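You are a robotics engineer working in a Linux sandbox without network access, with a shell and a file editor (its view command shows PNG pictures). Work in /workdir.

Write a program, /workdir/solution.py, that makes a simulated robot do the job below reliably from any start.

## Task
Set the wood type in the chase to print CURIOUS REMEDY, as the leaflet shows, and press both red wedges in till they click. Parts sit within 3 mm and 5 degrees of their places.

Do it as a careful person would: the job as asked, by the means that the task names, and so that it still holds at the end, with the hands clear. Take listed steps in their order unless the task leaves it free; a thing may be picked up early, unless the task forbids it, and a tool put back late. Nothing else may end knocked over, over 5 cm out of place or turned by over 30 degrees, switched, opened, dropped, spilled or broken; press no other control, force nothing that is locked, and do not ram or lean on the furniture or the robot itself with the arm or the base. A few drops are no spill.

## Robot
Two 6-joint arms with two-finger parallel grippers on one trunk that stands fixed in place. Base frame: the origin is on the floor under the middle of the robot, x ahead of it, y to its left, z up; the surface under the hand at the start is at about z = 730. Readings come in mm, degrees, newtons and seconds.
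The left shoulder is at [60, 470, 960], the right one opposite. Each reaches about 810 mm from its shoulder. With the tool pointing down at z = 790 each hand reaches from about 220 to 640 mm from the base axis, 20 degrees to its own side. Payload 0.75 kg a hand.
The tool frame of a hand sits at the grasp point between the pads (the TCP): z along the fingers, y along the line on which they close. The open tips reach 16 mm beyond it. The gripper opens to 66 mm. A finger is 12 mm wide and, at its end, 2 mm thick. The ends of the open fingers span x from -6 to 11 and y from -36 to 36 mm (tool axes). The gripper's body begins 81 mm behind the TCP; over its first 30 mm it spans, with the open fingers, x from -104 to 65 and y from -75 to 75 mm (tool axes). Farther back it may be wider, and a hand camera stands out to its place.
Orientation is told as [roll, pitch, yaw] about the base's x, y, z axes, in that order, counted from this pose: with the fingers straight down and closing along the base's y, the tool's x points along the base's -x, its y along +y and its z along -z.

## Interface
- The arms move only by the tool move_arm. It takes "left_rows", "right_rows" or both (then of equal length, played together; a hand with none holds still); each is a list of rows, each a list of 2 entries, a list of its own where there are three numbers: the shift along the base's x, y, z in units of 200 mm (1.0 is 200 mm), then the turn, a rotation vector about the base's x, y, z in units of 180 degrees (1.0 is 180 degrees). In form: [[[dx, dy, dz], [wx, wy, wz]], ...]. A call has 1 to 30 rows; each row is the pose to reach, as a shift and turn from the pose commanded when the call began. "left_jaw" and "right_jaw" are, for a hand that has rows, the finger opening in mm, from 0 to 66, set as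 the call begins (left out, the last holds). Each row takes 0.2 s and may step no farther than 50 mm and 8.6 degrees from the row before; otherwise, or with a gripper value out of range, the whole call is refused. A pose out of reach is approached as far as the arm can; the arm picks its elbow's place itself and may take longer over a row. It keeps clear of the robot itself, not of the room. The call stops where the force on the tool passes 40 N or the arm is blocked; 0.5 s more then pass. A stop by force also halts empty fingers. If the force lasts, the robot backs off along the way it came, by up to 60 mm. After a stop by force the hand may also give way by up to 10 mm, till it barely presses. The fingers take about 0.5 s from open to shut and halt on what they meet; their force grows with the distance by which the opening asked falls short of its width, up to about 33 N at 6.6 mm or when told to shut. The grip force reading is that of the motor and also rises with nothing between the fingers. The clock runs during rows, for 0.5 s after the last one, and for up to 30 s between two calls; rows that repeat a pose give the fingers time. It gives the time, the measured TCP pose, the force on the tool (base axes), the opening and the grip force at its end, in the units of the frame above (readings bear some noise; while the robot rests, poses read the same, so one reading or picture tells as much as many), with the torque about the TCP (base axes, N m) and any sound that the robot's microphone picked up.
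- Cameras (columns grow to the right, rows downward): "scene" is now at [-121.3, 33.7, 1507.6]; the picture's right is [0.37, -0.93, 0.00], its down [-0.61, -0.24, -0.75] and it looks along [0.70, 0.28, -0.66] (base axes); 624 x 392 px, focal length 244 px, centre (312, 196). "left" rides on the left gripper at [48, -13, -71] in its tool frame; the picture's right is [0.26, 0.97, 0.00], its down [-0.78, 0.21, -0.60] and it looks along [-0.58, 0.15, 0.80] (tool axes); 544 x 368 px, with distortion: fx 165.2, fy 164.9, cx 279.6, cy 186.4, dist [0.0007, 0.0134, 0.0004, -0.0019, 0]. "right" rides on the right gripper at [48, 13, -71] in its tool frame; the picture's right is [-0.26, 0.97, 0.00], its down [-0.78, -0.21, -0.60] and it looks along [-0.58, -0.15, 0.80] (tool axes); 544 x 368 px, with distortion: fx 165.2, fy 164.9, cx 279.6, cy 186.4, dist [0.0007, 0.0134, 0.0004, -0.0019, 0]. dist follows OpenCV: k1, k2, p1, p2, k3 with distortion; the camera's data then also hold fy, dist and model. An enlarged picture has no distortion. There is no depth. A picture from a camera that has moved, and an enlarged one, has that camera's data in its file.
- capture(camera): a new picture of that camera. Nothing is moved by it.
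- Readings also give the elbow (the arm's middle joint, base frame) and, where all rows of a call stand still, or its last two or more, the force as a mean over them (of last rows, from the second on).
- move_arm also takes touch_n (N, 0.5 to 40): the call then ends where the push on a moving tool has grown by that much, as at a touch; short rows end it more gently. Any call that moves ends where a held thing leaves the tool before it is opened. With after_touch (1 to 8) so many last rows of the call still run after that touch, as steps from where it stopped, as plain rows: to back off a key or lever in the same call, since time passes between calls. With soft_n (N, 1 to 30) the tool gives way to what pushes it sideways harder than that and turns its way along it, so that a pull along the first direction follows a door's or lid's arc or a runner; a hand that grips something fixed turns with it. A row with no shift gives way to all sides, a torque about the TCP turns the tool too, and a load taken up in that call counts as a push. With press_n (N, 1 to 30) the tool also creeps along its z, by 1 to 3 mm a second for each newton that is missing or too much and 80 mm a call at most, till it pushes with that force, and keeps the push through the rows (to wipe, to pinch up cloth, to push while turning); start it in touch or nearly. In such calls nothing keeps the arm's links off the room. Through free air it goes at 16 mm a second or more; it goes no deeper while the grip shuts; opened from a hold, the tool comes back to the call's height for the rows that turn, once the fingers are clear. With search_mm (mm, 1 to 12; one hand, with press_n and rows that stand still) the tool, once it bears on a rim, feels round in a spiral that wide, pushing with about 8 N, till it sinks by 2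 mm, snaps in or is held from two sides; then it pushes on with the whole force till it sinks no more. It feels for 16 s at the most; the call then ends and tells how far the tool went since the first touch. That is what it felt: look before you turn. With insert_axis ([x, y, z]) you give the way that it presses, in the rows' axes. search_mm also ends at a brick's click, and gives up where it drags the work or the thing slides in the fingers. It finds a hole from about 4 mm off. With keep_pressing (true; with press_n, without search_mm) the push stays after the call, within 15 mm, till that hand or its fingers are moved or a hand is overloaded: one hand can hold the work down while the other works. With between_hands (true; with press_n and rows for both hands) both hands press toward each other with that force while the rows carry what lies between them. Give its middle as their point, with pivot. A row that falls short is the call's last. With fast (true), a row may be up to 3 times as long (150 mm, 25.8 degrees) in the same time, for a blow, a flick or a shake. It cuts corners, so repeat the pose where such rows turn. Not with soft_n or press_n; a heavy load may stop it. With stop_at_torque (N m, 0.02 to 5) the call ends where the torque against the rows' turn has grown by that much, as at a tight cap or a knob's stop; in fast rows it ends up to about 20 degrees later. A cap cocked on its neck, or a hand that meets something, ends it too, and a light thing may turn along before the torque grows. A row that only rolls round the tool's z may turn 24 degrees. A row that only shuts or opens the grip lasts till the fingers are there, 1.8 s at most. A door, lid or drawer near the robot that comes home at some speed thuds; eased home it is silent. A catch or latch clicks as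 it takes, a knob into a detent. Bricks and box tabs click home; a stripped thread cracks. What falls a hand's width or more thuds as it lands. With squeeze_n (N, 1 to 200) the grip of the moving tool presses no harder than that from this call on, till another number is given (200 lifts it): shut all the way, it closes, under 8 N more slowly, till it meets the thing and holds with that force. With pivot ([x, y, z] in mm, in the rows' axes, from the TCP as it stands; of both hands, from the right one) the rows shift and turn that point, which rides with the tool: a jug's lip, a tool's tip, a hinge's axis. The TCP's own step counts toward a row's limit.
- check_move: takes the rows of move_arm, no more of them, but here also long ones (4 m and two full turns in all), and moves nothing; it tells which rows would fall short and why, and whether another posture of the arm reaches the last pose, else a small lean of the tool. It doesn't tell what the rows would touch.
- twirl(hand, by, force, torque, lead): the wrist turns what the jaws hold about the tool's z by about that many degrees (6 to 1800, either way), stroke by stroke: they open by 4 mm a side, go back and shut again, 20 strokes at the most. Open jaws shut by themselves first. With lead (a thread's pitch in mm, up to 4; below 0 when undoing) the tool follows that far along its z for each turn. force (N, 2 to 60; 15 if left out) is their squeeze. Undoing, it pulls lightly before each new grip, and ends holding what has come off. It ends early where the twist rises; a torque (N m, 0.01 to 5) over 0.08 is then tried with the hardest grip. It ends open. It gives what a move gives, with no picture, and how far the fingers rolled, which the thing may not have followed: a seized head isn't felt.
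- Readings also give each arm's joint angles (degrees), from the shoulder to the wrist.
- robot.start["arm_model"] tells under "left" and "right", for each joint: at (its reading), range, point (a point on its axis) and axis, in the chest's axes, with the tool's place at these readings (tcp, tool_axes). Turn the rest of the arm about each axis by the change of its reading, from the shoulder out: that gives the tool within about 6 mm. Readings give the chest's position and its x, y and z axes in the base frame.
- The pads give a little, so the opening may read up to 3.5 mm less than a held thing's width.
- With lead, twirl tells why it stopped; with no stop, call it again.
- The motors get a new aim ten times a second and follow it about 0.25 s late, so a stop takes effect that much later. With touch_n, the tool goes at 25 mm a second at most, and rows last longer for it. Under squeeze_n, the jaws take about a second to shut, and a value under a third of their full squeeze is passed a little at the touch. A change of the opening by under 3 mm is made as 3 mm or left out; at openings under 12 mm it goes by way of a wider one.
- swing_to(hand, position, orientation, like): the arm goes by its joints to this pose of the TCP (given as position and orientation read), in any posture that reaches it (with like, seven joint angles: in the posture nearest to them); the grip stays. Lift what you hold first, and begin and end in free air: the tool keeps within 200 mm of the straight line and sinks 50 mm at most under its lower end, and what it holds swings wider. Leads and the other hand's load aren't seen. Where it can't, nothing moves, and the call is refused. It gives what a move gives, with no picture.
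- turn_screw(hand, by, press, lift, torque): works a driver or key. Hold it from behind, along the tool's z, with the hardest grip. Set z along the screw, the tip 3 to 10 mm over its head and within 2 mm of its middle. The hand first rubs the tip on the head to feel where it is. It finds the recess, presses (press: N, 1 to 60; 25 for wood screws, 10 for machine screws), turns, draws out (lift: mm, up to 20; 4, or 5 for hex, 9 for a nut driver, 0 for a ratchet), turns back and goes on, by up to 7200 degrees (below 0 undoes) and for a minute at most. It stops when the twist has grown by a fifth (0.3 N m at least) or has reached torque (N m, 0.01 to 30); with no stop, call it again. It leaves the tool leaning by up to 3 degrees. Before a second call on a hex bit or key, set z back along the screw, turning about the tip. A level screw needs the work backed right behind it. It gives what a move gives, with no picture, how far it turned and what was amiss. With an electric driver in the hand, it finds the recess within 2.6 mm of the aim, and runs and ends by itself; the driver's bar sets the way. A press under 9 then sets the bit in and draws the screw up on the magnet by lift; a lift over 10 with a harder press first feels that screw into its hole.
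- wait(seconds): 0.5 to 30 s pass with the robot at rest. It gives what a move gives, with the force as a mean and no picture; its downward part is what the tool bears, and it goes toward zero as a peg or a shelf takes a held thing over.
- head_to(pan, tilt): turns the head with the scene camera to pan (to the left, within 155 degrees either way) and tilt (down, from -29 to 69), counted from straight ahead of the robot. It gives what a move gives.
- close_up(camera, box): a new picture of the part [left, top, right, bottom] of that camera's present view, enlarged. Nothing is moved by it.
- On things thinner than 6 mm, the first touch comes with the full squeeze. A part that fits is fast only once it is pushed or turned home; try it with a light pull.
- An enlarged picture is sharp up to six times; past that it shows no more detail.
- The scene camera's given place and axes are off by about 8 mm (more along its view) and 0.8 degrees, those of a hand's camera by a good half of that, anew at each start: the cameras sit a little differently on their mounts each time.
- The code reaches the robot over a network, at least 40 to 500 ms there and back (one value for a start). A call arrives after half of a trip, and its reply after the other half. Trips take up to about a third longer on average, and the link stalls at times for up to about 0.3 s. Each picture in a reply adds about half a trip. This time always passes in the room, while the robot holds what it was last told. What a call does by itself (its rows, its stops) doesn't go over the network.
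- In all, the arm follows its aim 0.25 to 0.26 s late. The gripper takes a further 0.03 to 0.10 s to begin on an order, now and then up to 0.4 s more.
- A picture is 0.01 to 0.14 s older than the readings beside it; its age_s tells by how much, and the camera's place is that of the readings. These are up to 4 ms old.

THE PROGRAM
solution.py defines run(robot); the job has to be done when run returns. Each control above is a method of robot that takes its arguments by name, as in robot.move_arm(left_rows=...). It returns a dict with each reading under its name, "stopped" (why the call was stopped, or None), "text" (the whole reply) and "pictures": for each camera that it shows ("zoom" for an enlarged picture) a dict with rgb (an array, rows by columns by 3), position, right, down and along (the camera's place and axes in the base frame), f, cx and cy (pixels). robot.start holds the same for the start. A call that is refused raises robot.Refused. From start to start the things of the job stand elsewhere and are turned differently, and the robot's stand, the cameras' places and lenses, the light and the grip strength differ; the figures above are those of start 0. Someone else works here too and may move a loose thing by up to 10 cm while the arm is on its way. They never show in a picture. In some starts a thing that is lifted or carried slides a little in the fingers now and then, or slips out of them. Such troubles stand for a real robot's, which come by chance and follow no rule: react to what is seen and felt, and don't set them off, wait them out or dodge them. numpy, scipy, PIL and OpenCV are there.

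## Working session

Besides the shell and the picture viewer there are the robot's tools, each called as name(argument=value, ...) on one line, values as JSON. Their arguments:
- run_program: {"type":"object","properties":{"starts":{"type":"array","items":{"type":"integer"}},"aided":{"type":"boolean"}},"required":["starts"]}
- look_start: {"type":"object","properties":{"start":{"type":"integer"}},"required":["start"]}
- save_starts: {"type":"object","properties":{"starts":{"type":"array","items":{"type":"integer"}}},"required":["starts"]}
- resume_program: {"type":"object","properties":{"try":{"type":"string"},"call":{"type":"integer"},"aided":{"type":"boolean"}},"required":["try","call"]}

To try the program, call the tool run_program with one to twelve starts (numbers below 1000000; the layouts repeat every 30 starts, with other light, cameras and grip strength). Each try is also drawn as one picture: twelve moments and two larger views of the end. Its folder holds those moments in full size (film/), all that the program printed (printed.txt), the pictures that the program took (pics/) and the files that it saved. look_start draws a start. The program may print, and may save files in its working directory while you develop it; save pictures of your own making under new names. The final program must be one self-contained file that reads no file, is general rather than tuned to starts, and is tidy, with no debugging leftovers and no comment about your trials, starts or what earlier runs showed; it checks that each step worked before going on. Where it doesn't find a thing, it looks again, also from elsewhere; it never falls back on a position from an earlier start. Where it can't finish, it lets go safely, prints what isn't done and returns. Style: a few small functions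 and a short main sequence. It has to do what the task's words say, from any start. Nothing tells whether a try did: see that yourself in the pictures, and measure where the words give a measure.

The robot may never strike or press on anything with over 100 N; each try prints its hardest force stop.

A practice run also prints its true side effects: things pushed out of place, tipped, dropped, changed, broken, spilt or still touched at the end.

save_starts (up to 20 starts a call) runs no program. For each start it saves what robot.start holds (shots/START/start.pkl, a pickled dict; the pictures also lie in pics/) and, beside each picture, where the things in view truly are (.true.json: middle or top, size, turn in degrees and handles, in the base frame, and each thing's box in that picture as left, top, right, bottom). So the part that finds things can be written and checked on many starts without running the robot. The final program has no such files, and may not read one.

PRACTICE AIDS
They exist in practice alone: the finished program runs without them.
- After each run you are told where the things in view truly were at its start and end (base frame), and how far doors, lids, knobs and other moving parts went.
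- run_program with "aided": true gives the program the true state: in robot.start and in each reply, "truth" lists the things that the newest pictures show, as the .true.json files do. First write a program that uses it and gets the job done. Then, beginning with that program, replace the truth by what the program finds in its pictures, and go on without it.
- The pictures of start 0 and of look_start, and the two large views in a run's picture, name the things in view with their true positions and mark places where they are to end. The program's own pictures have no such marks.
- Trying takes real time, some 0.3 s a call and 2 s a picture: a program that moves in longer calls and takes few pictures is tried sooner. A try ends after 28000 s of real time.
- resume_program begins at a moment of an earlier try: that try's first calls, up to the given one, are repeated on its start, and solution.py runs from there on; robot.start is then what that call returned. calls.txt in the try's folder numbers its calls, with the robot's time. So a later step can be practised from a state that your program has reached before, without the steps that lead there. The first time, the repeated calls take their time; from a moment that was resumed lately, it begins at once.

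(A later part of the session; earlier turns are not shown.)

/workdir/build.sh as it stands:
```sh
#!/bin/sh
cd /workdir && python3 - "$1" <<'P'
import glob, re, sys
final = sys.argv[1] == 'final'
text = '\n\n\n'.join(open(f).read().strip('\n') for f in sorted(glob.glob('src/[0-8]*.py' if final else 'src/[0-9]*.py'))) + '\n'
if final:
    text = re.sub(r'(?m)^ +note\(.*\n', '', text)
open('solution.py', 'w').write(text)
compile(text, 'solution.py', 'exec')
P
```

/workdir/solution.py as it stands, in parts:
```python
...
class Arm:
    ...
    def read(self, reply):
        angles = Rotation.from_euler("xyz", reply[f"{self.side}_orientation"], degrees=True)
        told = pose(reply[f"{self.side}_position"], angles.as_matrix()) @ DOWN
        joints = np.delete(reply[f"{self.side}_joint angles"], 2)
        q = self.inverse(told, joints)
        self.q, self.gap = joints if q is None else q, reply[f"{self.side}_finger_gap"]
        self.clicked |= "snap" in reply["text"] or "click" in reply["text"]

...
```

```bash
cd /workdir && cat src/50_plan.py src/60_job.py src/90_dev.py
```

```text
# ---------------------------------------------------------------- choosing grips and routes

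DEPTH = 5.5  # how far the finger ends reach below a part's top
HOVER = 45.0  # how far parts are lifted
Leg = namedtuple("Leg", "cost thing arm grip width opening goal last")


class Grips:
    """Ways to hold a part: poses of the finger ends in its frame, with their widths and costs."""

    def __init__(self, name, rests=(0,)):
        shape, rows, bar = SHAPES[name], {}, name == "bar"
        lying = [shape.lying(spin) for spin in RESTS]
        for rest, yaw, along, lean, roll in itertools.product(
                rests, (90, -90) if bar else (90, -90, 0, 180), (45, 95) if bar else (0,),
                range(-25, 51, 5), range(-15 if bar else -20, 16 if bar else 21, 5)):
            size = abs(RESTS[rest][:3, :3]) @ shape.size
            width = size[0] if abs(yaw) == 90 else size[1]
            opening = round(width) + (16 if roll == 0 else 12)
            depth = DEPTH + width / 2 * np.tan(np.radians(abs(roll))) + max(0, abs(lean) - 25) / 8
            T = (shift(0, -along * np.sign(yaw), size[2] - depth - 3 * bar)
                 @ turn(z=yaw) @ turn(x=roll) @ turn(y=-lean) @ DOWN)
            shell = hand_shell(opening)
            T[2, 3] += max(0, 0.2 - apply(T, shell)[:, 2].min())
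            plain = abs(yaw) == 90 and along < 50
            cost = (lean / 25) ** 2 + (roll / 8) ** 2 + (not plain) + 0.3 * (lean < 0)
            if T[2, 3] < size[2] - 4:
                T = inv(lying[rest]) @ T
                rows[rest, yaw, along, lean, roll] = (
                    T, width, opening, apply(T, shell), cost,
                    plain and rest == roll == 0 and -20 <= lean <= 30)
        keys = [key for key in rows if (*key[:4], 0) in rows]
        (self.poses, self.widths, self.openings, self.shells, self.costs,
         self.for_setting) = map(np.array, zip(*[rows[key] for key in keys]))
        # Once it is lifted, the pads square a part up: then it is held without the roll.
        self.squared = [keys.index((*key[:4], 0)) for key in keys]


@cache
def hand_shell(gap):
    """Points on the outside of the open fingers and on the underside of the hand."""
    ends = np.array([finger(gap, side).reshape(2, 4, 3) for side in (-1, 1)])
    fingers = [(1 - s) * ends[:, 0] + s * ends[:, 1] for s in (0, 0.15, 0.3, 0.5, 1)]
    return np.vstack([np.reshape(fingers, (-1, 3)), box((-22, 22), range(-75, 76, 30), (-94,)),
                      box((45, 62), (-25, 0, 25), (-87,)),
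                      box((-109, -85, -60), (-30, 0, 30), (-92,))])


def bumps(points, height):
    return (points[..., 2] < height(points)).any(-1)


def grip_costs(bench, grips, T, height=None):
    """For each arm and grip, how awkward it is with the part at T; infinite if it cannot be."""
    tools, costs = T @ grips.poses, []
    for arm in bench.arms:
        foot, _ = arm.frames(arm.errors)
        wrists = tools[:, :3, 3] - HAND * tools[:, :3, 2] - apply(foot, arm.points[1])
        bend = np.degrees(np.arccos(np.minimum(norm(wrists, axis=1) / SPAN, 1)))
        slope = np.degrees(np.arcsin(wrists[:, 2] / norm(wrists, axis=1)))
        outward = (tools[:, :2, 2] * wrists[:, :2]).sum(1) / norm(wrists[:, :2], axis=1)
        droop = np.degrees(np.arctan2(-tools[:, 2, 2], outward))
        elbow, shoulder, wrist = bend - 9, slope + bend - 10.5, slope - bend + droop - 14
        spare = np.min([elbow, shoulder + arm.errors[7], wrist], 0)  # degrees left in the joints
        costs.append(np.where(spare > 0, np.maximum(0, 8 - spare) ** 2 / 16, np.inf))
    costs = np.array(costs)
    if height:
        usable = np.flatnonzero(np.isfinite(costs).any(0))
        costs[:, usable[bumps(apply(T, grips.shells[usable]), height)]] = np.inf
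    return costs


def free_spots(bench, thing, rest, height):
    """Poses among the parts, on the bare board, at which this part can be put down that way."""
    x, y, _ = abs(RESTS[rest][:3, :3]) @ thing.shape.size / 2 + 8
    outline = box(np.linspace(-x, x, 7), np.linspace(-y, y, 7 + int(y / 5)), (0,))
    lying = thing.shape.lying(RESTS[rest])
    for x, y in itertools.product(range(300, 700, 20), range(-400, 600, 25)):
        for yaw in range(0, 360, 45) if (bench.outline @ (x, y, 1)).max() < -5 else ():
            T = shift(x, y, bench.level) @ turn(z=yaw)
            if height(apply(T, outline)).max() < bench.level + 1:
                yield T @ lying


def route(bench, thing, seat):
    """The next leg of a part's best way to its seat. Other legs turn it over or pass it on."""
    rests = (0, 1, 3) if thing.rest == 3 else {0, thing.rest}
    grips = Grips(thing.name, rests)
    height, *tighter = [relief_map(bench.besides(thing), margin, margin - 2)
                        for margin in (4, 2, 1, -2)]
    seats = [seat, seat @ turn(z=180)] if thing.name in SYMMETRIC else [seat]
    start = grips.costs + np.min([12 * k + grip_costs(bench, grips, thing.T, room)
                                  for k, room in enumerate([height, *tighter])], 0)
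    finish = [np.where(grips.for_setting, grip_costs(bench, grips, T), np.inf) for T in seats]
    spots = [T for rest in rests for T in free_spots(bench, thing, rest, height)]
    there = np.array([grip_costs(bench, grips, T, height) for T in spots]).reshape(-1, *start.shape)
    goals, costs = seats + spots, np.array(finish)
    for _ in range(1 + len(rests)):
        onward = 3 + (there + grips.costs + costs.min(0)).min((1, 2))
        costs = np.r_[finish, there[..., grips.squared] + onward[:, None, None]]
    ways = np.array([between(thing.T, goal) for goal in goals])
    toil = norm(ways[:, :3], axis=1) / 300 + abs(ways[:, 5]) * (thing.shape.size[1] / 1500) ** 2
    total = start + costs + toil[:, None, None]
    if thing.fallen:  # it goes by way of the board, where its face is read again
        total[:len(seats)] = np.inf
    for index in np.argsort(total, axis=None)[:300]:
        g, a, k = np.unravel_index(index, total.shape)
        ends = [shift(z=z) @ T for z in (0, HOVER)
                for T in (thing.T @ grips.poses[k], goals[g] @ grips.poses[grips.squared[k]])]
        if total[g, a, k] < np.inf and all(bench.arms[a].solve(T) is not None for T in ends):
            return Leg(total[g, a, k], thing, bench.arms[a], grips.poses[k], grips.widths[k],
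                       grips.openings[k], goals[g], g < len(seats))
    return None


def spots_at_hand(bench, arm):
    """Free spots where the arm can put down the part that it holds, the nearest first."""
    thing, height = arm.held, relief_map(bench.besides(arm.held))
    thing.T = here = arm.T @ inv(arm.grip)
    spots, tried = free_spots(bench, thing, thing.rest, height), []
    if thing.name == "bar" and arm.gap < 15:  # it is held on its edge, and falls flat from a slant
        spots = [T @ turn(y=slant) for T in spots for slant in (-42, 42)]
    for T in sorted(spots, key=lambda T: norm(between(here, T))):
        shell = apply(arm.grip, hand_shell(round(arm.gap) + 13))
        T = shift(z=max(0, bench.level - apply(T, shell)[:, 2].min())) @ T
        fresh = all(norm(T[:3, 3] - place) > 24 for place in tried)
        if fresh and not bumps(apply(shift(z=3) @ T, shell), height) and all(
                arm.solve(shift(z=z) @ T @ arm.grip) is not None for z in (-1, HOVER)):
            tried.append(T[:3, 3])
            yield T
# ---------------------------------------------------------------- handling the parts

def approach(bench, leg):
    """Takes the open hand over the part and looks. Tells whether it is right above it."""
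    arm, thing = leg.arm, leg.thing
    bench.park(but=arm)
    arm.move(Stop(shift(z=HOVER) @ thing.T @ leg.grip, 35), jaw=leg.opening)
    bench.look(arm)
    note("find", thing.name, int(thing.shown), thing.agrees)
    if thing.agrees < 0.45 and not thing.fallen:
        bench.survey()
        if thing in bench.loose:  # the head sees it there, but the hand does not
            bench.loose.remove(thing)
            bench.examine(thing)
        return False
    return norm(between(arm.T, shift(z=HOVER) @ thing.T @ leg.grip)[:3]) < 7


def pick(leg):
    """Grips the part and lifts it."""
    arm, thing = leg.arm, leg.thing
    grasp = thing.T @ leg.grip
    arm.move(Stop(shift(z=14) @ grasp, 12), Stop(grasp, 4))
    note("down", between(grasp, arm.T))
    if between(grasp, arm.T)[2] > 5:
        raise Mishap(f"the fingers did not get down beside the {thing.name}")
    arm.settle(grasp, (3, 3, 1.5))
    grip = inv(thing.T) @ arm.T
    across = np.round(grip[:3, 1])
    spin = 100 * np.cross(grip[:3, 1], across)
    arm.grip = nudge(grip, np.r_[-across * (across @ grip[:3, 3]), spin])
    arm.held, arm.source = thing, thing.T
    arm.move(Stop(shift(z=HOVER) @ arm.T, 10), jaw=0, pause=4)
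    note("lifted", arm.gap, between(leg.grip, arm.grip))
    if not -5 < arm.gap - leg.width < 6:
        raise Mishap(f"the fingers do not hold the {thing.name}")


def carry(arm, *stops):
    """Takes the held part through the stops."""
    arm.move(*[stop._replace(T=stop.T @ arm.grip) for stop in stops])
    if arm.gap < 8:
        raise Mishap(f"the {arm.held.name} has slipped out of the fingers")


def check_grip(bench, arm):
    """Measures how the held part sits between the fingers."""
    view, thing = bench.look(arm), arm.held
    thing.T = arm.T @ inv(arm.grip)
    if not bench.measure(view, thing, arm.play()):
        raise Mishap(f"the {thing.name} sits askew in the fingers")
    grip = inv(thing.T) @ arm.T
    note("grip", between(arm.grip, grip), thing.agrees)
    if thing.name == "bar":  # its ends are too far off to show a slide along it
        grip[1, 3] = arm.grip[1, 3]
    arm.grip = grip
    if grip[2, 3] < thing.shape.size[2] - 12:
        raise Mishap(f"the {thing.name} has slid up between the fingers")


def offset(arm, goal):
    """The nudge from the goal to the held part."""
    return between(goal, arm.T @ inv(arm.grip))


def let_go(arm):
    """Opens the fingers and draws them up, and aside too if one lies under the part."""
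    arm.held.T, clear = arm.T @ inv(arm.grip), shift(*-25 * arm.T[2, 1] * arm.T[:2, 1]) @ arm.T
    arm.move(Stop(shift(z=10) @ clear, 4), Stop(shift(z=HOVER) @ clear, 14),
             jaw=arm.gap + 13, pause=3)
    arm.held = None


def lower(arm, goal, within=8):
    """Lowers the held part till it stands at the goal, and lets go."""
    thing = arm.held
    carry(arm, Stop(shift(z=10) @ goal, 12), Stop(shift(z=-1) @ goal, 3, (0, 0, -1.5)))
    note("put", offset(arm, goal))
    if offset(arm, goal)[2] > within:
        carry(arm, Stop(shift(z=HOVER) @ goal))
        raise Mishap(f"something lies where the {thing.name} was to be put")
    let_go(arm)
    thing.T, thing.slack = pose((*thing.T[:2, 3], goal[2, 3]), goal[:3, :3]), VAGUE


def put_down(bench, leg):
    """Puts the held part on the board, for the other hand or for another grip."""
    carry(leg.arm, Stop(shift(z=HOVER) @ leg.goal))
    bench.look(leg.arm)
    lower(leg.arm, leg.goal)
    if leg.thing.fallen:
        bench.loose.remove(leg.thing)
        return bench.survey()
    bench.look(leg.arm)
    note("stands", between(leg.goal, leg.thing.T), leg.thing.agrees)
    leg.thing.slack = ROUGH


def way_in(leg, seat, side, attempt):
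    """Stops that rest a part on the rim, one edge low, and slide it till it drops into its seat.

    Further stops wiggle it along its row. Each attempt starts from a slightly different place.
    """
    flip = inv(seat) @ leg.goal

    def stop(x, y, z, pace, force=(0, 0, 0), spin=(0, 0, 0)):
        T = seat @ shift(side * x, y, z) @ turn(spin[0], -side * spin[1], spin[2]) @ flip
        return Stop(T, pace, seat[:3, :3] @ np.multiply(force, (side, 1, 1)))

    if leg.thing.name == "bar":
        end = np.sign(leg.grip[1, 3] * flip[1, 1])
        y, tilt = end * (-2.5, -0.5, -4.5, 1.5)[attempt], (0.5 * end, 11, 0)
        return [stop(4.5, y, 39, 25, spin=tilt), stop(4.5, y, 20, 6, spin=tilt),
                stop(4.5, y, 7.5, 3, (0, 0, -3), tilt),
                stop(4.5, y + 4 * end, 7, 1.5, (0, 4 * end, -3), tilt),
                stop(-1, end, 6, 1.2, (-3, 1.5 * end, -4), tilt),
                stop(-0.5, 0, -1, 2, (-2, 0, -4))], []
    y, tilt = (1.5 if leg.thing.name == "wedge" else 6) + (0, 2, -1, 4)[attempt], (0, 3, 0)
    return ([stop(5, y, 39, 25, spin=tilt), stop(5, y, 28, 8, spin=tilt),
             stop(5, y, 8, 4, (0, 0, -1), tilt), stop(-1.5, y, 6, 1.5, (-2, 0, -2), tilt),
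             stop(0, y, -1, 2.5, (0, 0, -3)), stop(0, -1, -1, 2, (0, -2, -1))],
            [stop(0, -1, -1, 2, (0, -5, -3), (0, 0, yaw)) for yaw in (-2, 2, -1, 1, 0)])


def insert(bench, leg, seat, side):
    """Sets the held part in the chase, and lets go once it is felt to be down."""
    arm, name = leg.arm, leg.thing.name
    for attempt in range(4):
        (hover, near, *inward), wiggles = way_in(leg, seat, side, attempt)
        carry(arm, hover)
        check_grip(bench, arm)
        carry(arm, near)
        if name in ("bar", "wedge"):
            arm.settle(near.T @ arm.grip, (2, 1, 3))
        note("near", offset(arm, leg.goal))
        carry(arm, *inward)
        note("home", offset(arm, leg.goal))
        x, y, z, _, _, yaw = offset(arm, leg.goal)
        straight = name != "bar" or max(abs(x), abs(yaw)) < 3
        if straight and z < {"wedge": 9, "bar": 2}.get(name, 5):
            if name in SORTS and y > 1.5:
                carry(arm, *wiggles)
                note("wiggled", offset(arm, leg.goal))
            return let_go(arm)
        arm.move(Stop(shift(z=25) @ arm.T, 6))
    raise Mishap(f"the {name} does not go down into the chase")


def check_seat(bench, leg):
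    """Looks where the part has come to lie."""
    thing = leg.thing
    thing.T, thing.slack = leg.goal, KNOWN
    if thing.name == "bar":  # only the head sees both of its ends
        return bench.survey()
    seen = bench.measure(bench.look(leg.arm), thing, slack(1.5, 2, 2, 3, 3, 3))
    note("left", between(leg.goal, thing.T), thing.agrees, seen)
    if not seen:
        raise Mishap(f"the {thing.name} does not show in its place")
    thing.slack = TOSSED


def press(bench, wedge, seat):
    """Presses on the wedge with shut fingers, harder and harder. Tells whether it has clicked."""
    grips = Grips("wedge")
    costs = grip_costs(bench, grips, wedge.T) + np.where(grips.for_setting, grips.costs, np.inf)
    a, k = np.unravel_index(costs.argmin(), costs.shape)
    arm, axes = bench.arms[a], (wedge.T @ grips.poses[k])[:3, :3]
    top, home = [pose(apply(T, (0, 0, wedge.shape.size[2])), axes) for T in (wedge.T, seat)]
    if not arm.clicked:
        bench.park(but=arm)
        arm.move(Stop(shift(z=HOVER) @ top, 35), jaw=0)
        bench.look(arm)
        arm.move(Stop(shift(z=7) @ top, 10))
        arm.settle(shift(z=7) @ top, (3, 1.2, 3))
        for force in (8, 13, 18, 22):
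            if not arm.clicked:
                arm.move(Stop(home, 3, (0, 0, -force)))
                note("press", force, between(home, arm.T), arm.clicked)
        arm.move(Stop(shift(z=HOVER) @ top, 10))
    return arm.clicked


def free_hands(bench):
    """Puts down any part that is still held, at worst where it came from, and parks the hands."""
    for arm in bench.arms:
        spots = [*itertools.islice(spots_at_hand(bench, arm), 4), arm.source] if arm.held else []
        for spot in spots:
            with suppress(Mishap):
                if arm.held and arm.gap > 8:
                    carry(arm, Stop(shift(z=HOVER) @ spot))
                    lower(arm, spot, np.inf if spot is arm.source else 8)
        arm.held = None
        arm.park()


def seats():
    """Each part in the leaflet's order, with its seat in the chase and the side of its row."""
    yield "bar", shift(z=FLOOR), 1
    for side, names in ROWS.items():
        edge = -INNER_Y
        for name in names:
            width = SORTS[name][0]
            yield name, shift(side * ROW_X, edge + width / 2, FLOOR), side
            edge += width
    for side in ROWS:
        yield "wedge", shift(side * ROW_X, INNER_Y - 8.5, FLOOR), side


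def advance(bench, name, seat, side):
    """Takes a part of that name one leg on its way. Tells whether one is in the seat by then."""
    if name in bench.missing():
        raise Mishap(f"the {name} was not found")
    parts = [thing for thing in bench.loose if thing.name == name]
    parts = [thing for thing in parts if thing.T[2, 3] > bench.level + 2] or parts
    for thing in parts:
        if (thing.is_at(seat, SEATED) if name != "wedge" else
                thing.is_at(seat, (4, 6, 10)) and press(bench, thing, seat)):
            thing.T = min(seat, seat @ turn(z=180), key=lambda T: norm(between(T, thing.T)))
            thing.slack = KNOWN
            bench.loose.remove(thing)
            bench.set.append(thing)
            return True
    legs = [leg for leg in (route(bench, thing, seat) for thing in parts) if leg]
    if not legs:
        raise Mishap(f"the {name} cannot be gripped where it lies")
    leg = min(legs, key=lambda leg: leg.cost)
    note("LEG", name, leg.arm.side, leg.cost, leg.thing.T[:3, 3], "->", leg.goal[:3, 3], (leg.thing.T @ leg.grip)[:3, 2])
    if approach(bench, leg):
        pick(leg)
        if leg.last:
            insert(bench, leg, seat, side)
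            check_seat(bench, leg)
        else:
            put_down(bench, leg)
    return False


def set_part(bench, name, seat, side):
    """Brings a part of that name to its seat, and starts afresh after each mishap."""
    troubles, afresh = [], False
    for arm in bench.arms:
        arm.clicked = False
    for _ in range(30):
        try:
            if afresh:
                free_hands(bench)
                bench.survey()
                note("missing", bench.missing())
            afresh = False
            if advance(bench, name, seat, side):
                return
        except (Mishap, bench.robot.Refused) as mishap:
            note("MISHAP", mishap)
            troubles, afresh = troubles + [str(mishap)], True
            if troubles.count(troubles[-1]) > 4:
                break
    raise Mishap(troubles[-1] if afresh else f"the {name} does not stay in its place")


def get_ready(bench):
    """Finds the chase and the parts, and learns the errors of both arms."""
    for arm in bench.arms:
        arm.park()
        arm.find_fingers()
    bench.find_chase()
    bench.survey()
    note("missing", bench.missing())
    corners = np.vstack([apply(thing.T, thing.shape.corners) for thing in bench.things])
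    bench.outline = ConvexHull(corners[:, :2]).equations
    for arm in reversed(bench.arms):
        bench.calibrate(arm)
        note("calibrated", arm.errors)


def check_forme(bench):
    """Takes the hands away and looks over both rows, which by now hide the bar."""
    free_hands(bench)
    astray = [thing.name for thing in bench.gone(bench.set[1:], [])]
    if astray:
        raise Mishap(f"these do not show in their places: {', '.join(astray)}")


def run(robot):
    bench = Bench(robot)
    try:
        get_ready(bench)
        for name, seat, side in seats():
            set_part(bench, name, bench.chase.T @ seat, side)
        check_forme(bench)
        print("Both rows are set and both wedges have clicked.")
    except (Mishap, robot.Refused) as mishap:
        note("END", mishap)
        unset = [thing.name for thing in bench.loose] + bench.missing()
        print(f"Not finished: {mishap}. Not set: {', '.join(unset) or 'nothing'}.")
        with suppress(Mishap, robot.Refused):
            free_hands(bench)


# ================================================================ development only
import pickle, time, traceback, sys
np.set_printoptions(precision=1, suppress=True, linewidth=200)
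LOG, NOTES, BENCH = [], [], []
class Logged:
    def __init__(s, robot): s.robot = robot; s.start = robot.start; s.Refused = robot.Refused; LOG.append(('start', {}, robot.start))
    def __getattr__(s, name):
        def f(**kw):
            r = getattr(s.robot, name)(**kw); LOG.append((name, kw, r)); return r
        return f
def note(*words):
    NOTES.append('%4d ' % (len(LOG) - 1) + ' '.join('%.2f' % w if isinstance(w, float) else str(w) for w in words))
_look, _init, _run = Bench.look, Bench.__init__, run
STATES = []
def _snap(b, tag):
    STATES.append((len(LOG) - 1, tag, [(t.name, t.T, t.shown, t.agrees, t in b.set) for t in b.things if t], [(a.q, a.errors, a.mount, a.gap, a.T) for a in b.arms]))
def look(self, arm, *a, **k):
    try: return _look(self, arm, *a, **k)
    finally: _snap(self, arm.side)
SENDS = []
_send = Arm.send
def send(self, aims, jaw=None):
    q0, a0 = self.q, self.aim
    try: return _send(self, aims, jaw)
    finally: SENDS.append((len(LOG) - 1, self.side, sys._getframe(1).f_code.co_name, q0, a0, np.array(aims), self.q, 0, self.T, self.held and self.held.name, sys._getframe(1).f_locals.get('force')))
Arm.send = send
def init(self, robot): _init(self, robot); BENCH.append(self)
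Bench.look, Bench.__init__ = look, init
def run(robot):
    t0 = time.process_time()
    try: _run(Logged(robot))
    except Exception:
        NOTES.append(traceback.format_exc()); print('CRASH', traceback.format_exc()[-300:])
    _snap(BENCH[0], 'end')
    NOTES.append('cpu %.0f' % (time.process_time() - t0))
    open('notes.txt', 'w').write('\n'.join(NOTES) + '\n')
    pickle.dump((LOG, STATES), open('log.pkl', 'wb')); pickle.dump(SENDS, open('sends.pkl', 'wb'))
```

```bash
cd /workdir && sed -i 's/\btrial\b/found/g' src/40_bench.py && grep -n "found" src/40_bench.py | sed -n 1,30p && ./build.sh final && python - <<'P'
import ast,re,collections
src=open('solution.py').read()
t=ast.parse(src)
names=collections.Counter(re.findall(r'\b\w+\b',src))
defs=[]
for n in ast.walk(t):
    if isinstance(n,(ast.FunctionDef,ast.ClassDef)): defs.append(n.name)
    if isinstance(n,ast.Name) and isinstance(n.ctx,ast.Store): defs.append(n.id)
    if isinstance(n,ast.alias): defs.append(n.asname or n.name)
print('used once:',[d for d in set(defs) if names[d]<2])
print('longest fns',sorted(((n.end_lineno-n.lineno+1,n.name) for n in ast.walk(t) if isinstance(n,ast.FunctionDef)),reverse=True)[:6])
P
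awk 'length>100' solution.py | wc -l; md5sum solution.py; cp solution.py /tmp/solution_final_a.py
```

```text
61:        raise Mishap("the chase was not found")
73:        spots, found, count = [], [], len(self.loose)
82:                found += candidates(view, names - {"bar"}, place, span - 10, self.things)
85:                    found += candidates(view, ["bar"], place, 50, self.things)
86:        for score, thing in sorted(found, key=lambda pair: -pair[0]):
96:            found = Thing(thing.name, thing.T, ROUGH)
98:            score = rate(view, found, self.besides(thing), 3)
99:            note("gone?", thing.name, score, between(thing.T, found.T))
100:            if score < SURE or not found.is_at(thing.T, SEATED):
102:            elif not found.is_at(thing.T, 2):
103:                thing.T, thing.slack = found.T, ROUGH
200:        """Fits one part in a hand's view, more widely if need be. Tells whether it was found."""
used once: []
longest fns [(54, 'fit'), (35, 'locate'), (29, 'route'), (26, 'visible_edges'), (26, 'descend'), (26, 'advance')]
0
c1f4604cce56d78f1d2feded435bf5f7  solution.py
```

run_program(starts=[80,81,82,83,84,85,86,87,88,89,90,91])

```text
start 80: the program ran to its end; ended at 918 s after 337 calls; force stops 0; side effects: none; picture: runs/041_start80/film.png
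truly, at the start (base frame, mm): spacing bar middle [625.0, 195.0, 747.0], turned -89.0 degrees; star type block middle [606.0, 365.0, 753.0], turned 85.0 degrees; letter c block middle [528.0, 15.0, 753.0], turned -88.0 degrees; letter u block middle [450.0, 15.0, 753.0], turned -92.0 degrees; letter r block middle [528.0, -51.0, 753.0], turned -83.0 degrees; letter i block middle [606.0, 431.0, 753.0], turned -94.0 degrees; letter o block middle [528.0, 497.0, 753.0], turned -97.0 degrees; letter u block middle [450.0, 365.0, 753.0], turned -92.0 degrees; letter s block middle [450.0, -51.0, 753.0], turned 97.0 degrees; letter r block middle [528.0, 431.0, 753.0], turned -84.0 degrees; letter e block middle [450.0, 431.0, 753.0], turned 85.0 degrees; letter m block middle [606.0, 15.0, 753.0], turned -91.0 degrees; letter e block middle [528.0, -117.0, 753.0], turned -83.0 degrees; letter d block middle [450.0, 497.0, 753.0], turned 96.0 degrees; letter y block middle [450.0, -117.0, 753.0], turned -88.0 degrees; cog type block middle [528.0, 365.0, 753.0], turned -88.0 degrees
truly, at the end (base frame, mm): spacing bar middle [496.0, 189.0, 753.0], turned -90.0 degrees; star type block middle [524.0, 95.0, 759.0], turned 90.0 degrees; letter c block middle [524.0, 118.0, 759.0], turned -90.0 degrees; letter u block middle [524.0, 237.0, 759.0], turned -90.0 degrees; letter r block middle [468.0, 98.0, 759.0], turned -90.0 degrees; letter i block middle [524.0, 191.0, 759.0], turned -90.0 degrees; letter o block middle [524.0, 211.0, 759.0], turned -90.0 degrees; letter u block middle [524.0, 144.0, 759.0], turned -90.0 degrees; letter s block middle [524.0, 263.0, 759.0], turned -90.0 degrees; letter r block middle [524.0, 171.0, 759.0], turned -90.0 degrees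; letter e block middle [468.0, 123.0, 759.0], turned -90.0 degrees; letter m block middle [468.0, 151.0, 759.0], turned -90.0 degrees; letter e block middle [467.0, 180.0, 759.0], turned -90.0 degrees; letter d block middle [467.0, 205.0, 759.0], turned -90.0 degrees; letter y block middle [467.0, 231.0, 759.0], turned -90.0 degrees; cog type block middle [467.0, 260.0, 759.0], turned -90.0 degrees
Both rows are set and both wedges have clicked.

start 81: the program ran to its end; ended at 893 s after 328 calls; force stops 0; side effects: none; picture: runs/041_start81/film.png
truly, at the start (base frame, mm): spacing bar middle [625.0, 195.0, 747.0], turned -89.0 degrees; star type block middle [606.0, 365.0, 753.0], turned 85.0 degrees; letter c block middle [528.0, 15.0, 753.0], turned -88.0 degrees; letter u block middle [450.0, 15.0, 753.0], turned -92.0 degrees; letter r block middle [528.0, -51.0, 753.0], turned -83.0 degrees; letter i block middle [606.0, 431.0, 753.0], turned -94.0 degrees; letter o block middle [528.0, 497.0, 753.0], turned -97.0 degrees; letter u block middle [450.0, 365.0, 753.0], turned -92.0 degrees; letter s block middle [450.0, -51.0, 753.0], turned 97.0 degrees; letter r block middle [528.0, 431.0, 753.0], turned -84.0 degrees; letter e block middle [450.0, 431.0, 753.0], turned 85.0 degrees; letter m block middle [606.0, 15.0, 753.0], turned -91.0 degrees; letter e block middle [528.0, -117.0, 753.0], turned -83.0 degrees; letter d block middle [450.0, 497.0, 753.0], turned 96.0 degrees; letter y block middle [450.0, -117.0, 753.0], turned -88.0 degrees; cog type block middle [528.0, 365.0, 753.0], turned -88.0 degrees
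truly, at the end (base frame, mm): spacing bar middle [496.0, 189.0, 753.0], turned -90.0 degrees; star type block middle [525.0, 96.0, 759.0], turned 90.0 degrees; letter c block middle [525.0, 119.0, 759.0], turned -90.0 degrees; letter u block middle [525.0, 145.0, 759.0], turned -90.0 degrees; letter r block middle [468.0, 99.0, 759.0], turned -90.0 degrees; letter i block middle [525.0, 191.0, 759.0], turned -90.0 degrees; letter o block middle [525.0, 211.0, 759.0], turned -90.0 degrees; letter u block middle [525.0, 237.0, 759.0], turned -90.0 degrees; letter s block middle [525.0, 263.0, 759.0], turned -90.0 degrees; letter r block middle [525.0, 171.0, 759.0], turned -90.0 degrees; letter e block middle [468.0, 124.0, 759.0], turned -90.0 degrees; letter m block middle [468.0, 152.0, 759.0], turned -90.0 degrees; letter e block middle [467.0, 180.0, 759.0], turned -90.0 degrees; letter d block middle [467.0, 205.0, 759.0], turned -90.0 degrees; letter y block middle [467.0, 231.0, 759.0], turned -90.0 degrees; cog type block middle [467.0, 260.0, 759.0], turned -90.0 degrees
Both rows are set and both wedges have clicked.

start 82: the program ran to its end; ended at 861 s after 312 calls; force stops 0; side effects: none; picture: runs/041_start82/film.png
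truly, at the start (base frame, mm): spacing bar middle [625.0, 195.0, 747.0], turned -89.0 degrees; star type block middle [606.0, 365.0, 753.0], turned 85.0 degrees; letter c block middle [528.0, 15.0, 753.0], turned -88.0 degrees; letter u block middle [450.0, 15.0, 753.0], turned -92.0 degrees; letter r block middle [528.0, -51.0, 753.0], turned -83.0 degrees; letter i block middle [606.0, 431.0, 753.0], turned -94.0 degrees; letter o block middle [528.0, 497.0, 753.0], turned -97.0 degrees; letter u block middle [450.0, 365.0, 753.0], turned -92.0 degrees; letter s block middle [450.0, -51.0, 753.0], turned 97.0 degrees; letter r block middle [528.0, 431.0, 753.0], turned -84.0 degrees; letter e block middle [450.0, 431.0, 753.0], turned 85.0 degrees; letter m block middle [606.0, 15.0, 753.0], turned -91.0 degrees; letter e block middle [528.0, -117.0, 753.0], turned -83.0 degrees; letter d block middle [450.0, 497.0, 753.0], turned 96.0 degrees; letter y block middle [450.0, -117.0, 753.0], turned -88.0 degrees; cog type block middle [528.0, 365.0, 753.0], turned -88.0 degrees
truly, at the end (base frame, mm): spacing bar middle [496.0, 189.0, 753.0], turned -90.0 degrees; star type block middle [524.0, 95.0, 759.0], turned 90.0 degrees; letter c block middle [524.0, 118.0, 759.0], turned -90.0 degrees; letter u block middle [524.0, 144.0, 759.0], turned -90.0 degrees; letter r block middle [467.0, 98.0, 759.0], turned -90.0 degrees; letter i block middle [524.0, 190.0, 759.0], turned -90.0 degrees; letter o block middle [524.0, 210.0, 759.0], turned -90.0 degrees; letter u block middle [524.0, 237.0, 759.0], turned -90.0 degrees; letter s block middle [524.0, 263.0, 759.0], turned -90.0 degrees; letter r block middle [524.0, 170.0, 759.0], turned -90.0 degrees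; letter e block middle [467.0, 123.0, 759.0], turned -90.0 degrees; letter m block middle [467.0, 152.0, 759.0], turned -90.0 degrees; letter e block middle [467.0, 180.0, 759.0], turned -90.0 degrees; letter d block middle [467.0, 205.0, 759.0], turned -90.0 degrees; letter y block middle [467.0, 231.0, 759.0], turned -90.0 degrees; cog type block middle [467.0, 260.0, 759.0], turned -90.0 degrees
Both rows are set and both wedges have clicked.

start 83: the program ran to its end; ended at 849 s after 308 calls; force stops 0; side effects: none; picture: runs/041_start83/film.png
truly, at the start (base frame, mm): spacing bar middle [625.0, 195.0, 747.0], turned -89.0 degrees; star type block middle [606.0, 365.0, 753.0], turned 85.0 degrees; letter c block middle [528.0, 15.0, 753.0], turned -88.0 degrees; letter u block middle [450.0, 15.0, 753.0], turned -92.0 degrees; letter r block middle [528.0, -51.0, 753.0], turned -83.0 degrees; letter i block middle [606.0, 431.0, 753.0], turned -94.0 degrees; letter o block middle [528.0, 497.0, 753.0], turned -97.0 degrees; letter u block middle [450.0, 365.0, 753.0], turned -92.0 degrees; letter s block middle [450.0, -51.0, 753.0], turned 97.0 degrees; letter r block middle [528.0, 431.0, 753.0], turned -84.0 degrees; letter e block middle [450.0, 431.0, 753.0], turned 85.0 degrees; letter m block middle [606.0, 15.0, 753.0], turned -91.0 degrees; letter e block middle [528.0, -117.0, 753.0], turned -83.0 degrees; letter d block middle [450.0, 497.0, 753.0], turned 96.0 degrees; letter y block middle [450.0, -117.0, 753.0], turned -88.0 degrees; cog type block middle [528.0, 365.0, 753.0], turned -88.0 degrees
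truly, at the end (base frame, mm): spacing bar middle [496.0, 189.0, 753.0], turned -90.0 degrees; star type block middle [524.0, 95.0, 759.0], turned 90.0 degrees; letter c block middle [524.0, 119.0, 759.0], turned -90.0 degrees; letter u block middle [524.0, 145.0, 759.0], turned -90.0 degrees; letter r block middle [467.0, 98.0, 759.0], turned -90.0 degrees; letter i block middle [524.0, 191.0, 759.0], turned -90.0 degrees; letter o block middle [524.0, 211.0, 759.0], turned -90.0 degrees; letter u block middle [524.0, 237.0, 759.0], turned -90.0 degrees; letter s block middle [524.0, 263.0, 759.0], turned -90.0 degrees; letter r block middle [524.0, 171.0, 759.0], turned -90.0 degrees; letter e block middle [467.0, 124.0, 759.0], turned -90.0 degrees; letter m block middle [467.0, 152.0, 759.0], turned -90.0 degrees; letter e block middle [467.0, 180.0, 759.0], turned -90.0 degrees; letter d block middle [467.0, 205.0, 759.0], turned -90.0 degrees; letter y block middle [467.0, 231.0, 759.0], turned -90.0 degrees; cog type block middle [467.0, 260.0, 759.0], turned -90.0 degrees
Both rows are set and both wedges have clicked.

start 84: the program ran to its end; ended at 934 s after 316 calls; force stops 0; side effects: none; picture: runs/041_start84/film.png
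truly, at the start (base frame, mm): spacing bar middle [625.0, 195.0, 747.0], turned -89.0 degrees; star type block middle [606.0, 365.0, 753.0], turned 85.0 degrees; letter c block middle [528.0, 15.0, 753.0], turned -88.0 degrees; letter u block middle [450.0, 15.0, 753.0], turned -92.0 degrees; letter r block middle [528.0, -51.0, 753.0], turned -83.0 degrees; letter i block middle [606.0, 431.0, 753.0], turned -94.0 degrees; letter o block middle [528.0, 497.0, 753.0], turned -97.0 degrees; letter u block middle [450.0, 365.0, 753.0], turned -92.0 degrees; letter s block middle [450.0, -51.0, 753.0], turned 97.0 degrees; letter r block middle [528.0, 431.0, 753.0], turned -84.0 degrees; letter e block middle [450.0, 431.0, 753.0], turned 85.0 degrees; letter m block middle [606.0, 15.0, 753.0], turned -91.0 degrees; letter e block middle [528.0, -117.0, 753.0], turned -83.0 degrees; letter d block middle [450.0, 497.0, 753.0], turned 96.0 degrees; letter y block middle [450.0, -117.0, 753.0], turned -88.0 degrees; cog type block middle [528.0, 365.0, 753.0], turned -88.0 degrees
truly, at the end (base frame, mm): spacing bar middle [496.0, 189.0, 753.0], turned -90.0 degrees; star type block middle [524.0, 96.0, 759.0], turned 90.0 degrees; letter c block middle [524.0, 119.0, 759.0], turned -90.0 degrees; letter u block middle [524.0, 145.0, 759.0], turned -90.0 degrees; letter r block middle [467.0, 99.0, 759.0], turned -90.0 degrees; letter i block middle [524.0, 191.0, 759.0], turned -90.0 degrees; letter o block middle [524.0, 211.0, 759.0], turned -90.0 degrees; letter u block middle [524.0, 237.0, 759.0], turned -90.0 degrees; letter s block middle [524.0, 263.0, 759.0], turned -90.0 degrees; letter r block middle [524.0, 171.0, 759.0], turned -90.0 degrees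; letter e block middle [467.0, 124.0, 759.0], turned -90.0 degrees; letter m block middle [467.0, 152.0, 759.0], turned -90.0 degrees; letter e block middle [467.0, 180.0, 759.0], turned -90.0 degrees; letter d block middle [467.0, 205.0, 759.0], turned -90.0 degrees; letter y block middle [467.0, 231.0, 759.0], turned -90.0 degrees; cog type block middle [467.0, 260.0, 759.0], turned -90.0 degrees
Both rows are set and both wedges have clicked.

start 85: the program ran to its end; ended at 936 s after 307 calls; force stops 0; side effects: none; picture: runs/041_start85/film.png
truly, at the start (base frame, mm): spacing bar middle [625.0, 195.0, 747.0], turned -89.0 degrees; star type block middle [606.0, 365.0, 753.0], turned 85.0 degrees; letter c block middle [528.0, 15.0, 753.0], turned -88.0 degrees; letter u block middle [450.0, 15.0, 753.0], turned -92.0 degrees; letter r block middle [528.0, -51.0, 753.0], turned -83.0 degrees; letter i block middle [606.0, 431.0, 753.0], turned -94.0 degrees; letter o block middle [528.0, 497.0, 753.0], turned -97.0 degrees; letter u block middle [450.0, 365.0, 753.0], turned -92.0 degrees; letter s block middle [450.0, -51.0, 753.0], turned 97.0 degrees; letter r block middle [528.0, 431.0, 753.0], turned -84.0 degrees; letter e block middle [450.0, 431.0, 753.0], turned 85.0 degrees; letter m block middle [606.0, 15.0, 753.0], turned -91.0 degrees; letter e block middle [528.0, -117.0, 753.0], turned -83.0 degrees; letter d block middle [450.0, 497.0, 753.0], turned 96.0 degrees; letter y block middle [450.0, -117.0, 753.0], turned -88.0 degrees; cog type block middle [528.0, 365.0, 753.0], turned -88.0 degrees
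truly, at the end (base frame, mm): spacing bar middle [496.0, 189.0, 753.0], turned -90.0 degrees; star type block middle [524.0, 96.0, 759.0], turned 90.0 degrees; letter c block middle [524.0, 119.0, 759.0], turned -90.0 degrees; letter u block middle [524.0, 145.0, 759.0], turned -90.0 degrees; letter r block middle [467.0, 99.0, 759.0], turned -90.0 degrees; letter i block middle [524.0, 191.0, 759.0], turned -90.0 degrees; letter o block middle [524.0, 211.0, 759.0], turned -90.0 degrees; letter u block middle [524.0, 237.0, 759.0], turned -90.0 degrees; letter s block middle [524.0, 263.0, 759.0], turned -90.0 degrees; letter r block middle [524.0, 171.0, 759.0], turned -90.0 degrees; letter e block middle [467.0, 124.0, 759.0], turned -90.0 degrees; letter m block middle [467.0, 152.0, 759.0], turned -90.0 degrees; letter e block middle [467.0, 180.0, 759.0], turned -90.0 degrees; letter d block middle [467.0, 205.0, 759.0], turned -90.0 degrees; letter y block middle [467.0, 231.0, 759.0], turned -90.0 degrees; cog type block middle [467.0, 260.0, 759.0], turned -90.0 degrees
Both rows are set and both wedges have clicked.

start 86: the program ran to its end; ended at 995 s after 326 calls; force stops 0; side effects: none; picture: runs/041_start86/film.png
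truly, at the start (base frame, mm): spacing bar middle [625.0, 195.0, 747.0], turned -89.0 degrees; star type block middle [606.0, 365.0, 753.0], turned 85.0 degrees; letter c block middle [528.0, 15.0, 753.0], turned -88.0 degrees; letter u block middle [450.0, 15.0, 753.0], turned -92.0 degrees; letter r block middle [528.0, -51.0, 753.0], turned -83.0 degrees; letter i block middle [606.0, 431.0, 753.0], turned -94.0 degrees; letter o block middle [528.0, 497.0, 753.0], turned -97.0 degrees; letter u block middle [450.0, 365.0, 753.0], turned -92.0 degrees; letter s block middle [450.0, -51.0, 753.0], turned 97.0 degrees; letter r block middle [528.0, 431.0, 753.0], turned -84.0 degrees; letter e block middle [450.0, 431.0, 753.0], turned 85.0 degrees; letter m block middle [606.0, 15.0, 753.0], turned -91.0 degrees; letter e block middle [528.0, -117.0, 753.0], turned -83.0 degrees; letter d block middle [450.0, 497.0, 753.0], turned 96.0 degrees; letter y block middle [450.0, -117.0, 753.0], turned -88.0 degrees; cog type block middle [528.0, 365.0, 753.0], turned -88.0 degrees
truly, at the end (base frame, mm): spacing bar middle [496.0, 189.0, 753.0], turned -90.0 degrees; star type block middle [524.0, 95.0, 759.0], turned 90.0 degrees; letter c block middle [524.0, 118.0, 759.0], turned -90.0 degrees; letter u block middle [524.0, 144.0, 759.0], turned -90.0 degrees; letter r block middle [467.0, 98.0, 759.0], turned -90.0 degrees; letter i block middle [524.0, 190.0, 759.0], turned -90.0 degrees; letter o block middle [524.0, 210.0, 759.0], turned -90.0 degrees; letter u block middle [524.0, 237.0, 759.0], turned -90.0 degrees; letter s block middle [524.0, 263.0, 759.0], turned -90.0 degrees; letter r block middle [524.0, 170.0, 759.0], turned -90.0 degrees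; letter e block middle [467.0, 124.0, 759.0], turned -90.0 degrees; letter m block middle [467.0, 152.0, 759.0], turned -90.0 degrees; letter e block middle [467.0, 180.0, 759.0], turned -90.0 degrees; letter d block middle [467.0, 205.0, 759.0], turned -90.0 degrees; letter y block middle [467.0, 231.0, 759.0], turned -90.0 degrees; cog type block middle [467.0, 260.0, 759.0], turned -90.0 degrees
Both rows are set and both wedges have clicked.

start 87: the program ran to its end; ended at 947 s after 317 calls; force stops 0; side effects: none; picture: runs/041_start87/film.png
truly, at the start (base frame, mm): spacing bar middle [625.0, 195.0, 747.0], turned -89.0 degrees; star type block middle [606.0, 365.0, 753.0], turned 85.0 degrees; letter c block middle [528.0, 15.0, 753.0], turned -88.0 degrees; letter u block middle [450.0, 15.0, 753.0], turned -92.0 degrees; letter r block middle [528.0, -51.0, 753.0], turned -83.0 degrees; letter i block middle [606.0, 431.0, 753.0], turned -94.0 degrees; letter o block middle [528.0, 497.0, 753.0], turned -97.0 degrees; letter u block middle [450.0, 365.0, 753.0], turned -92.0 degrees; letter s block middle [450.0, -51.0, 753.0], turned 97.0 degrees; letter r block middle [528.0, 431.0, 753.0], turned -84.0 degrees; letter e block middle [450.0, 431.0, 753.0], turned 85.0 degrees; letter m block middle [606.0, 15.0, 753.0], turned -91.0 degrees; letter e block middle [528.0, -117.0, 753.0], turned -83.0 degrees; letter d block middle [450.0, 497.0, 753.0], turned 96.0 degrees; letter y block middle [450.0, -117.0, 753.0], turned -88.0 degrees; cog type block middle [528.0, 365.0, 753.0], turned -88.0 degrees
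truly, at the end (base frame, mm): spacing bar middle [496.0, 189.0, 753.0], turned -90.0 degrees; star type block middle [524.0, 96.0, 759.0], turned 90.0 degrees; letter c block middle [524.0, 119.0, 759.0], turned -90.0 degrees; letter u block middle [524.0, 145.0, 759.0], turned -90.0 degrees; letter r block middle [467.0, 99.0, 759.0], turned -90.0 degrees; letter i block middle [524.0, 191.0, 759.0], turned -90.0 degrees; letter o block middle [524.0, 211.0, 759.0], turned -90.0 degrees; letter u block middle [524.0, 237.0, 759.0], turned -90.0 degrees; letter s block middle [524.0, 263.0, 759.0], turned -90.0 degrees; letter r block middle [524.0, 171.0, 759.0], turned -90.0 degrees; letter e block middle [467.0, 124.0, 759.0], turned -90.0 degrees; letter m block middle [467.0, 152.0, 759.0], turned -90.0 degrees; letter e block middle [467.0, 180.0, 759.0], turned -90.0 degrees; letter d block middle [467.0, 205.0, 759.0], turned -90.0 degrees; letter y block middle [467.0, 231.0, 759.0], turned -90.0 degrees; cog type block middle [467.0, 260.0, 759.0], turned -90.0 degrees
Both rows are set and both wedges have clicked.

start 88: the program ran to its end; ended at 861 s after 337 calls; force stops 0; side effects: none; picture: runs/041_start88/film.png
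truly, at the start (base frame, mm): spacing bar middle [625.0, 195.0, 747.0], turned -89.0 degrees; star type block middle [606.0, 365.0, 753.0], turned 85.0 degrees; letter c block middle [528.0, 15.0, 753.0], turned -88.0 degrees; letter u block middle [450.0, 15.0, 753.0], turned -92.0 degrees; letter r block middle [528.0, -51.0, 753.0], turned -83.0 degrees; letter i block middle [606.0, 431.0, 753.0], turned -94.0 degrees; letter o block middle [528.0, 497.0, 753.0], turned -97.0 degrees; letter u block middle [450.0, 365.0, 753.0], turned -92.0 degrees; letter s block middle [450.0, -51.0, 753.0], turned 97.0 degrees; letter r block middle [528.0, 431.0, 753.0], turned -84.0 degrees; letter e block middle [450.0, 431.0, 753.0], turned 85.0 degrees; letter m block middle [606.0, 15.0, 753.0], turned -91.0 degrees; letter e block middle [528.0, -117.0, 753.0], turned -83.0 degrees; letter d block middle [450.0, 497.0, 753.0], turned 96.0 degrees; letter y block middle [450.0, -117.0, 753.0], turned -88.0 degrees; cog type block middle [528.0, 365.0, 753.0], turned -88.0 degrees
truly, at the end (base frame, mm): spacing bar middle [496.0, 189.0, 753.0], turned -90.0 degrees; star type block middle [524.0, 96.0, 759.0], turned 90.0 degrees; letter c block middle [524.0, 119.0, 759.0], turned -90.0 degrees; letter u block middle [524.0, 145.0, 759.0], turned -90.0 degrees; letter r block middle [467.0, 99.0, 759.0], turned -90.0 degrees; letter i block middle [524.0, 191.0, 759.0], turned -90.0 degrees; letter o block middle [524.0, 211.0, 759.0], turned -90.0 degrees; letter u block middle [524.0, 237.0, 759.0], turned -90.0 degrees; letter s block middle [524.0, 263.0, 759.0], turned -90.0 degrees; letter r block middle [524.0, 171.0, 759.0], turned -90.0 degrees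; letter e block middle [467.0, 124.0, 759.0], turned -90.0 degrees; letter m block middle [467.0, 152.0, 759.0], turned -90.0 degrees; letter e block middle [467.0, 180.0, 759.0], turned -90.0 degrees; letter d block middle [467.0, 205.0, 759.0], turned -90.0 degrees; letter y block middle [467.0, 231.0, 759.0], turned -90.0 degrees; cog type block middle [467.0, 260.0, 759.0], turned -90.0 degrees
Both rows are set and both wedges have clicked.

start 89: the program ran to its end; ended at 844 s after 312 calls; force stops 0; side effects: none; picture: runs/041_start89/film.png
truly, at the start (base frame, mm): spacing bar middle [625.0, 195.0, 747.0], turned -89.0 degrees; star type block middle [606.0, 365.0, 753.0], turned 85.0 degrees; letter c block middle [528.0, 15.0, 753.0], turned -88.0 degrees; letter u block middle [450.0, 15.0, 753.0], turned -92.0 degrees; letter r block middle [528.0, -51.0, 753.0], turned -83.0 degrees; letter i block middle [606.0, 431.0, 753.0], turned -94.0 degrees; letter o block middle [528.0, 497.0, 753.0], turned -97.0 degrees; letter u block middle [450.0, 365.0, 753.0], turned -92.0 degrees; letter s block middle [450.0, -51.0, 753.0], turned 97.0 degrees; letter r block middle [528.0, 431.0, 753.0], turned -84.0 degrees; letter e block middle [450.0, 431.0, 753.0], turned 85.0 degrees; letter m block middle [606.0, 15.0, 753.0], turned -91.0 degrees; letter e block middle [528.0, -117.0, 753.0], turned -83.0 degrees; letter d block middle [450.0, 497.0, 753.0], turned 96.0 degrees; letter y block middle [450.0, -117.0, 753.0], turned -88.0 degrees; cog type block middle [528.0, 365.0, 753.0], turned -88.0 degrees
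truly, at the end (base frame, mm): spacing bar middle [496.0, 189.0, 753.0], turned -90.0 degrees; star type block middle [524.0, 95.0, 759.0], turned 90.0 degrees; letter c block middle [524.0, 119.0, 759.0], turned -90.0 degrees; letter u block middle [524.0, 145.0, 759.0], turned -90.0 degrees; letter r block middle [467.0, 98.0, 759.0], turned -90.0 degrees; letter i block middle [524.0, 191.0, 759.0], turned -90.0 degrees; letter o block middle [524.0, 211.0, 759.0], turned -90.0 degrees; letter u block middle [524.0, 237.0, 759.0], turned -90.0 degrees; letter s block middle [524.0, 263.0, 759.0], turned -90.0 degrees; letter r block middle [524.0, 171.0, 759.0], turned -90.0 degrees; letter e block middle [467.0, 123.0, 759.0], turned -90.0 degrees; letter m block middle [467.0, 152.0, 759.0], turned -90.0 degrees; letter e block middle [467.0, 180.0, 759.0], turned -90.0 degrees; letter d block middle [467.0, 205.0, 759.0], turned -90.0 degrees; letter y block middle [467.0, 231.0, 759.0], turned -90.0 degrees; cog type block middle [467.0, 260.0, 759.0], turned -90.0 degrees
Both rows are set and both wedges have clicked.

start 90: the program ran to its end; ended at 861 s after 332 calls; force stops 0; side effects: none; picture: runs/041_start90/film.png
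truly, at the start (base frame, mm): spacing bar middle [625.0, 195.0, 747.0], turned -89.0 degrees; star type block middle [606.0, 365.0, 753.0], turned 85.0 degrees; letter c block middle [528.0, 15.0, 753.0], turned -88.0 degrees; letter u block middle [450.0, 15.0, 753.0], turned -92.0 degrees; letter r block middle [528.0, -51.0, 753.0], turned -83.0 degrees; letter i block middle [606.0, 431.0, 753.0], turned -94.0 degrees; letter o block middle [528.0, 497.0, 753.0], turned -97.0 degrees; letter u block middle [450.0, 365.0, 753.0], turned -92.0 degrees; letter s block middle [450.0, -51.0, 753.0], turned 97.0 degrees; letter r block middle [528.0, 431.0, 753.0], turned -84.0 degrees; letter e block middle [450.0, 431.0, 753.0], turned 85.0 degrees; letter m block middle [606.0, 15.0, 753.0], turned -91.0 degrees; letter e block middle [528.0, -117.0, 753.0], turned -83.0 degrees; letter d block middle [450.0, 497.0, 753.0], turned 96.0 degrees; letter y block middle [450.0, -117.0, 753.0], turned -88.0 degrees; cog type block middle [528.0, 365.0, 753.0], turned -88.0 degrees
truly, at the end (base frame, mm): spacing bar middle [496.0, 189.0, 753.0], turned -90.0 degrees; star type block middle [524.0, 95.0, 759.0], turned 90.0 degrees; letter c block middle [524.0, 118.0, 759.0], turned -90.0 degrees; letter u block middle [524.0, 145.0, 759.0], turned -90.0 degrees; letter r block middle [468.0, 99.0, 759.0], turned -90.0 degrees; letter i block middle [524.0, 191.0, 759.0], turned -90.0 degrees; letter o block middle [524.0, 211.0, 759.0], turned -90.0 degrees; letter u block middle [524.0, 237.0, 759.0], turned -90.0 degrees; letter s block middle [524.0, 263.0, 759.0], turned -90.0 degrees; letter r block middle [524.0, 171.0, 759.0], turned -90.0 degrees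; letter e block middle [467.0, 124.0, 759.0], turned -90.0 degrees; letter m block middle [467.0, 152.0, 759.0], turned -90.0 degrees; letter e block middle [467.0, 180.0, 759.0], turned -90.0 degrees; letter d block middle [467.0, 205.0, 759.0], turned -90.0 degrees; letter y block middle [467.0, 231.0, 759.0], turned -90.0 degrees; cog type block middle [467.0, 260.0, 759.0], turned -90.0 degrees
Both rows are set and both wedges have clicked.

start 91: the program ran to its end; ended at 827 s after 325 calls; force stops 0; side effects: none; picture: runs/041_start91/film.png
truly, at the start (base frame, mm): spacing bar middle [625.0, 195.0, 747.0], turned -89.0 degrees; star type block middle [606.0, 365.0, 753.0], turned 85.0 degrees; letter c block middle [528.0, 15.0, 753.0], turned -88.0 degrees; letter u block middle [450.0, 15.0, 753.0], turned -92.0 degrees; letter r block middle [528.0, -51.0, 753.0], turned -83.0 degrees; letter i block middle [606.0, 431.0, 753.0], turned -94.0 degrees; letter o block middle [528.0, 497.0, 753.0], turned -97.0 degrees; letter u block middle [450.0, 365.0, 753.0], turned -92.0 degrees; letter s block middle [450.0, -51.0, 753.0], turned 97.0 degrees; letter r block middle [528.0, 431.0, 753.0], turned -84.0 degrees; letter e block middle [450.0, 431.0, 753.0], turned 85.0 degrees; letter m block middle [606.0, 15.0, 753.0], turned -91.0 degrees; letter e block middle [528.0, -117.0, 753.0], turned -83.0 degrees; letter d block middle [450.0, 497.0, 753.0], turned 96.0 degrees; letter y block middle [450.0, -117.0, 753.0], turned -88.0 degrees; cog type block middle [528.0, 365.0, 753.0], turned -88.0 degrees
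truly, at the end (base frame, mm): spacing bar middle [495.0, 190.0, 753.0], turned -90.0 degrees; star type block middle [523.0, 96.0, 759.0], turned 90.0 degrees; letter c block middle [523.0, 119.0, 759.0], turned -90.0 degrees; letter u block middle [523.0, 145.0, 759.0], turned -90.0 degrees; letter r block middle [466.0, 99.0, 759.0], turned -90.0 degrees; letter i block middle [523.0, 191.0, 759.0], turned -90.0 degrees; letter o block middle [523.0, 211.0, 759.0], turned -90.0 degrees; letter u block middle [523.0, 238.0, 759.0], turned -90.0 degrees; letter s block middle [523.0, 264.0, 759.0], turned -90.0 degrees; letter r block middle [523.0, 171.0, 759.0], turned -90.0 degrees; letter e block middle [466.0, 124.0, 759.0], turned -90.0 degrees; letter m block middle [466.0, 152.0, 759.0], turned -90.0 degrees; letter e block middle [466.0, 180.0, 759.0], turned -90.0 degrees; letter d block middle [466.0, 205.0, 759.0], turned -90.0 degrees; letter y block middle [466.0, 231.0, 759.0], turned -90.0 degrees; cog type block middle [466.0, 260.0, 759.0], turned -90.0 degrees
Both rows are set and both wedges have clicked.
```

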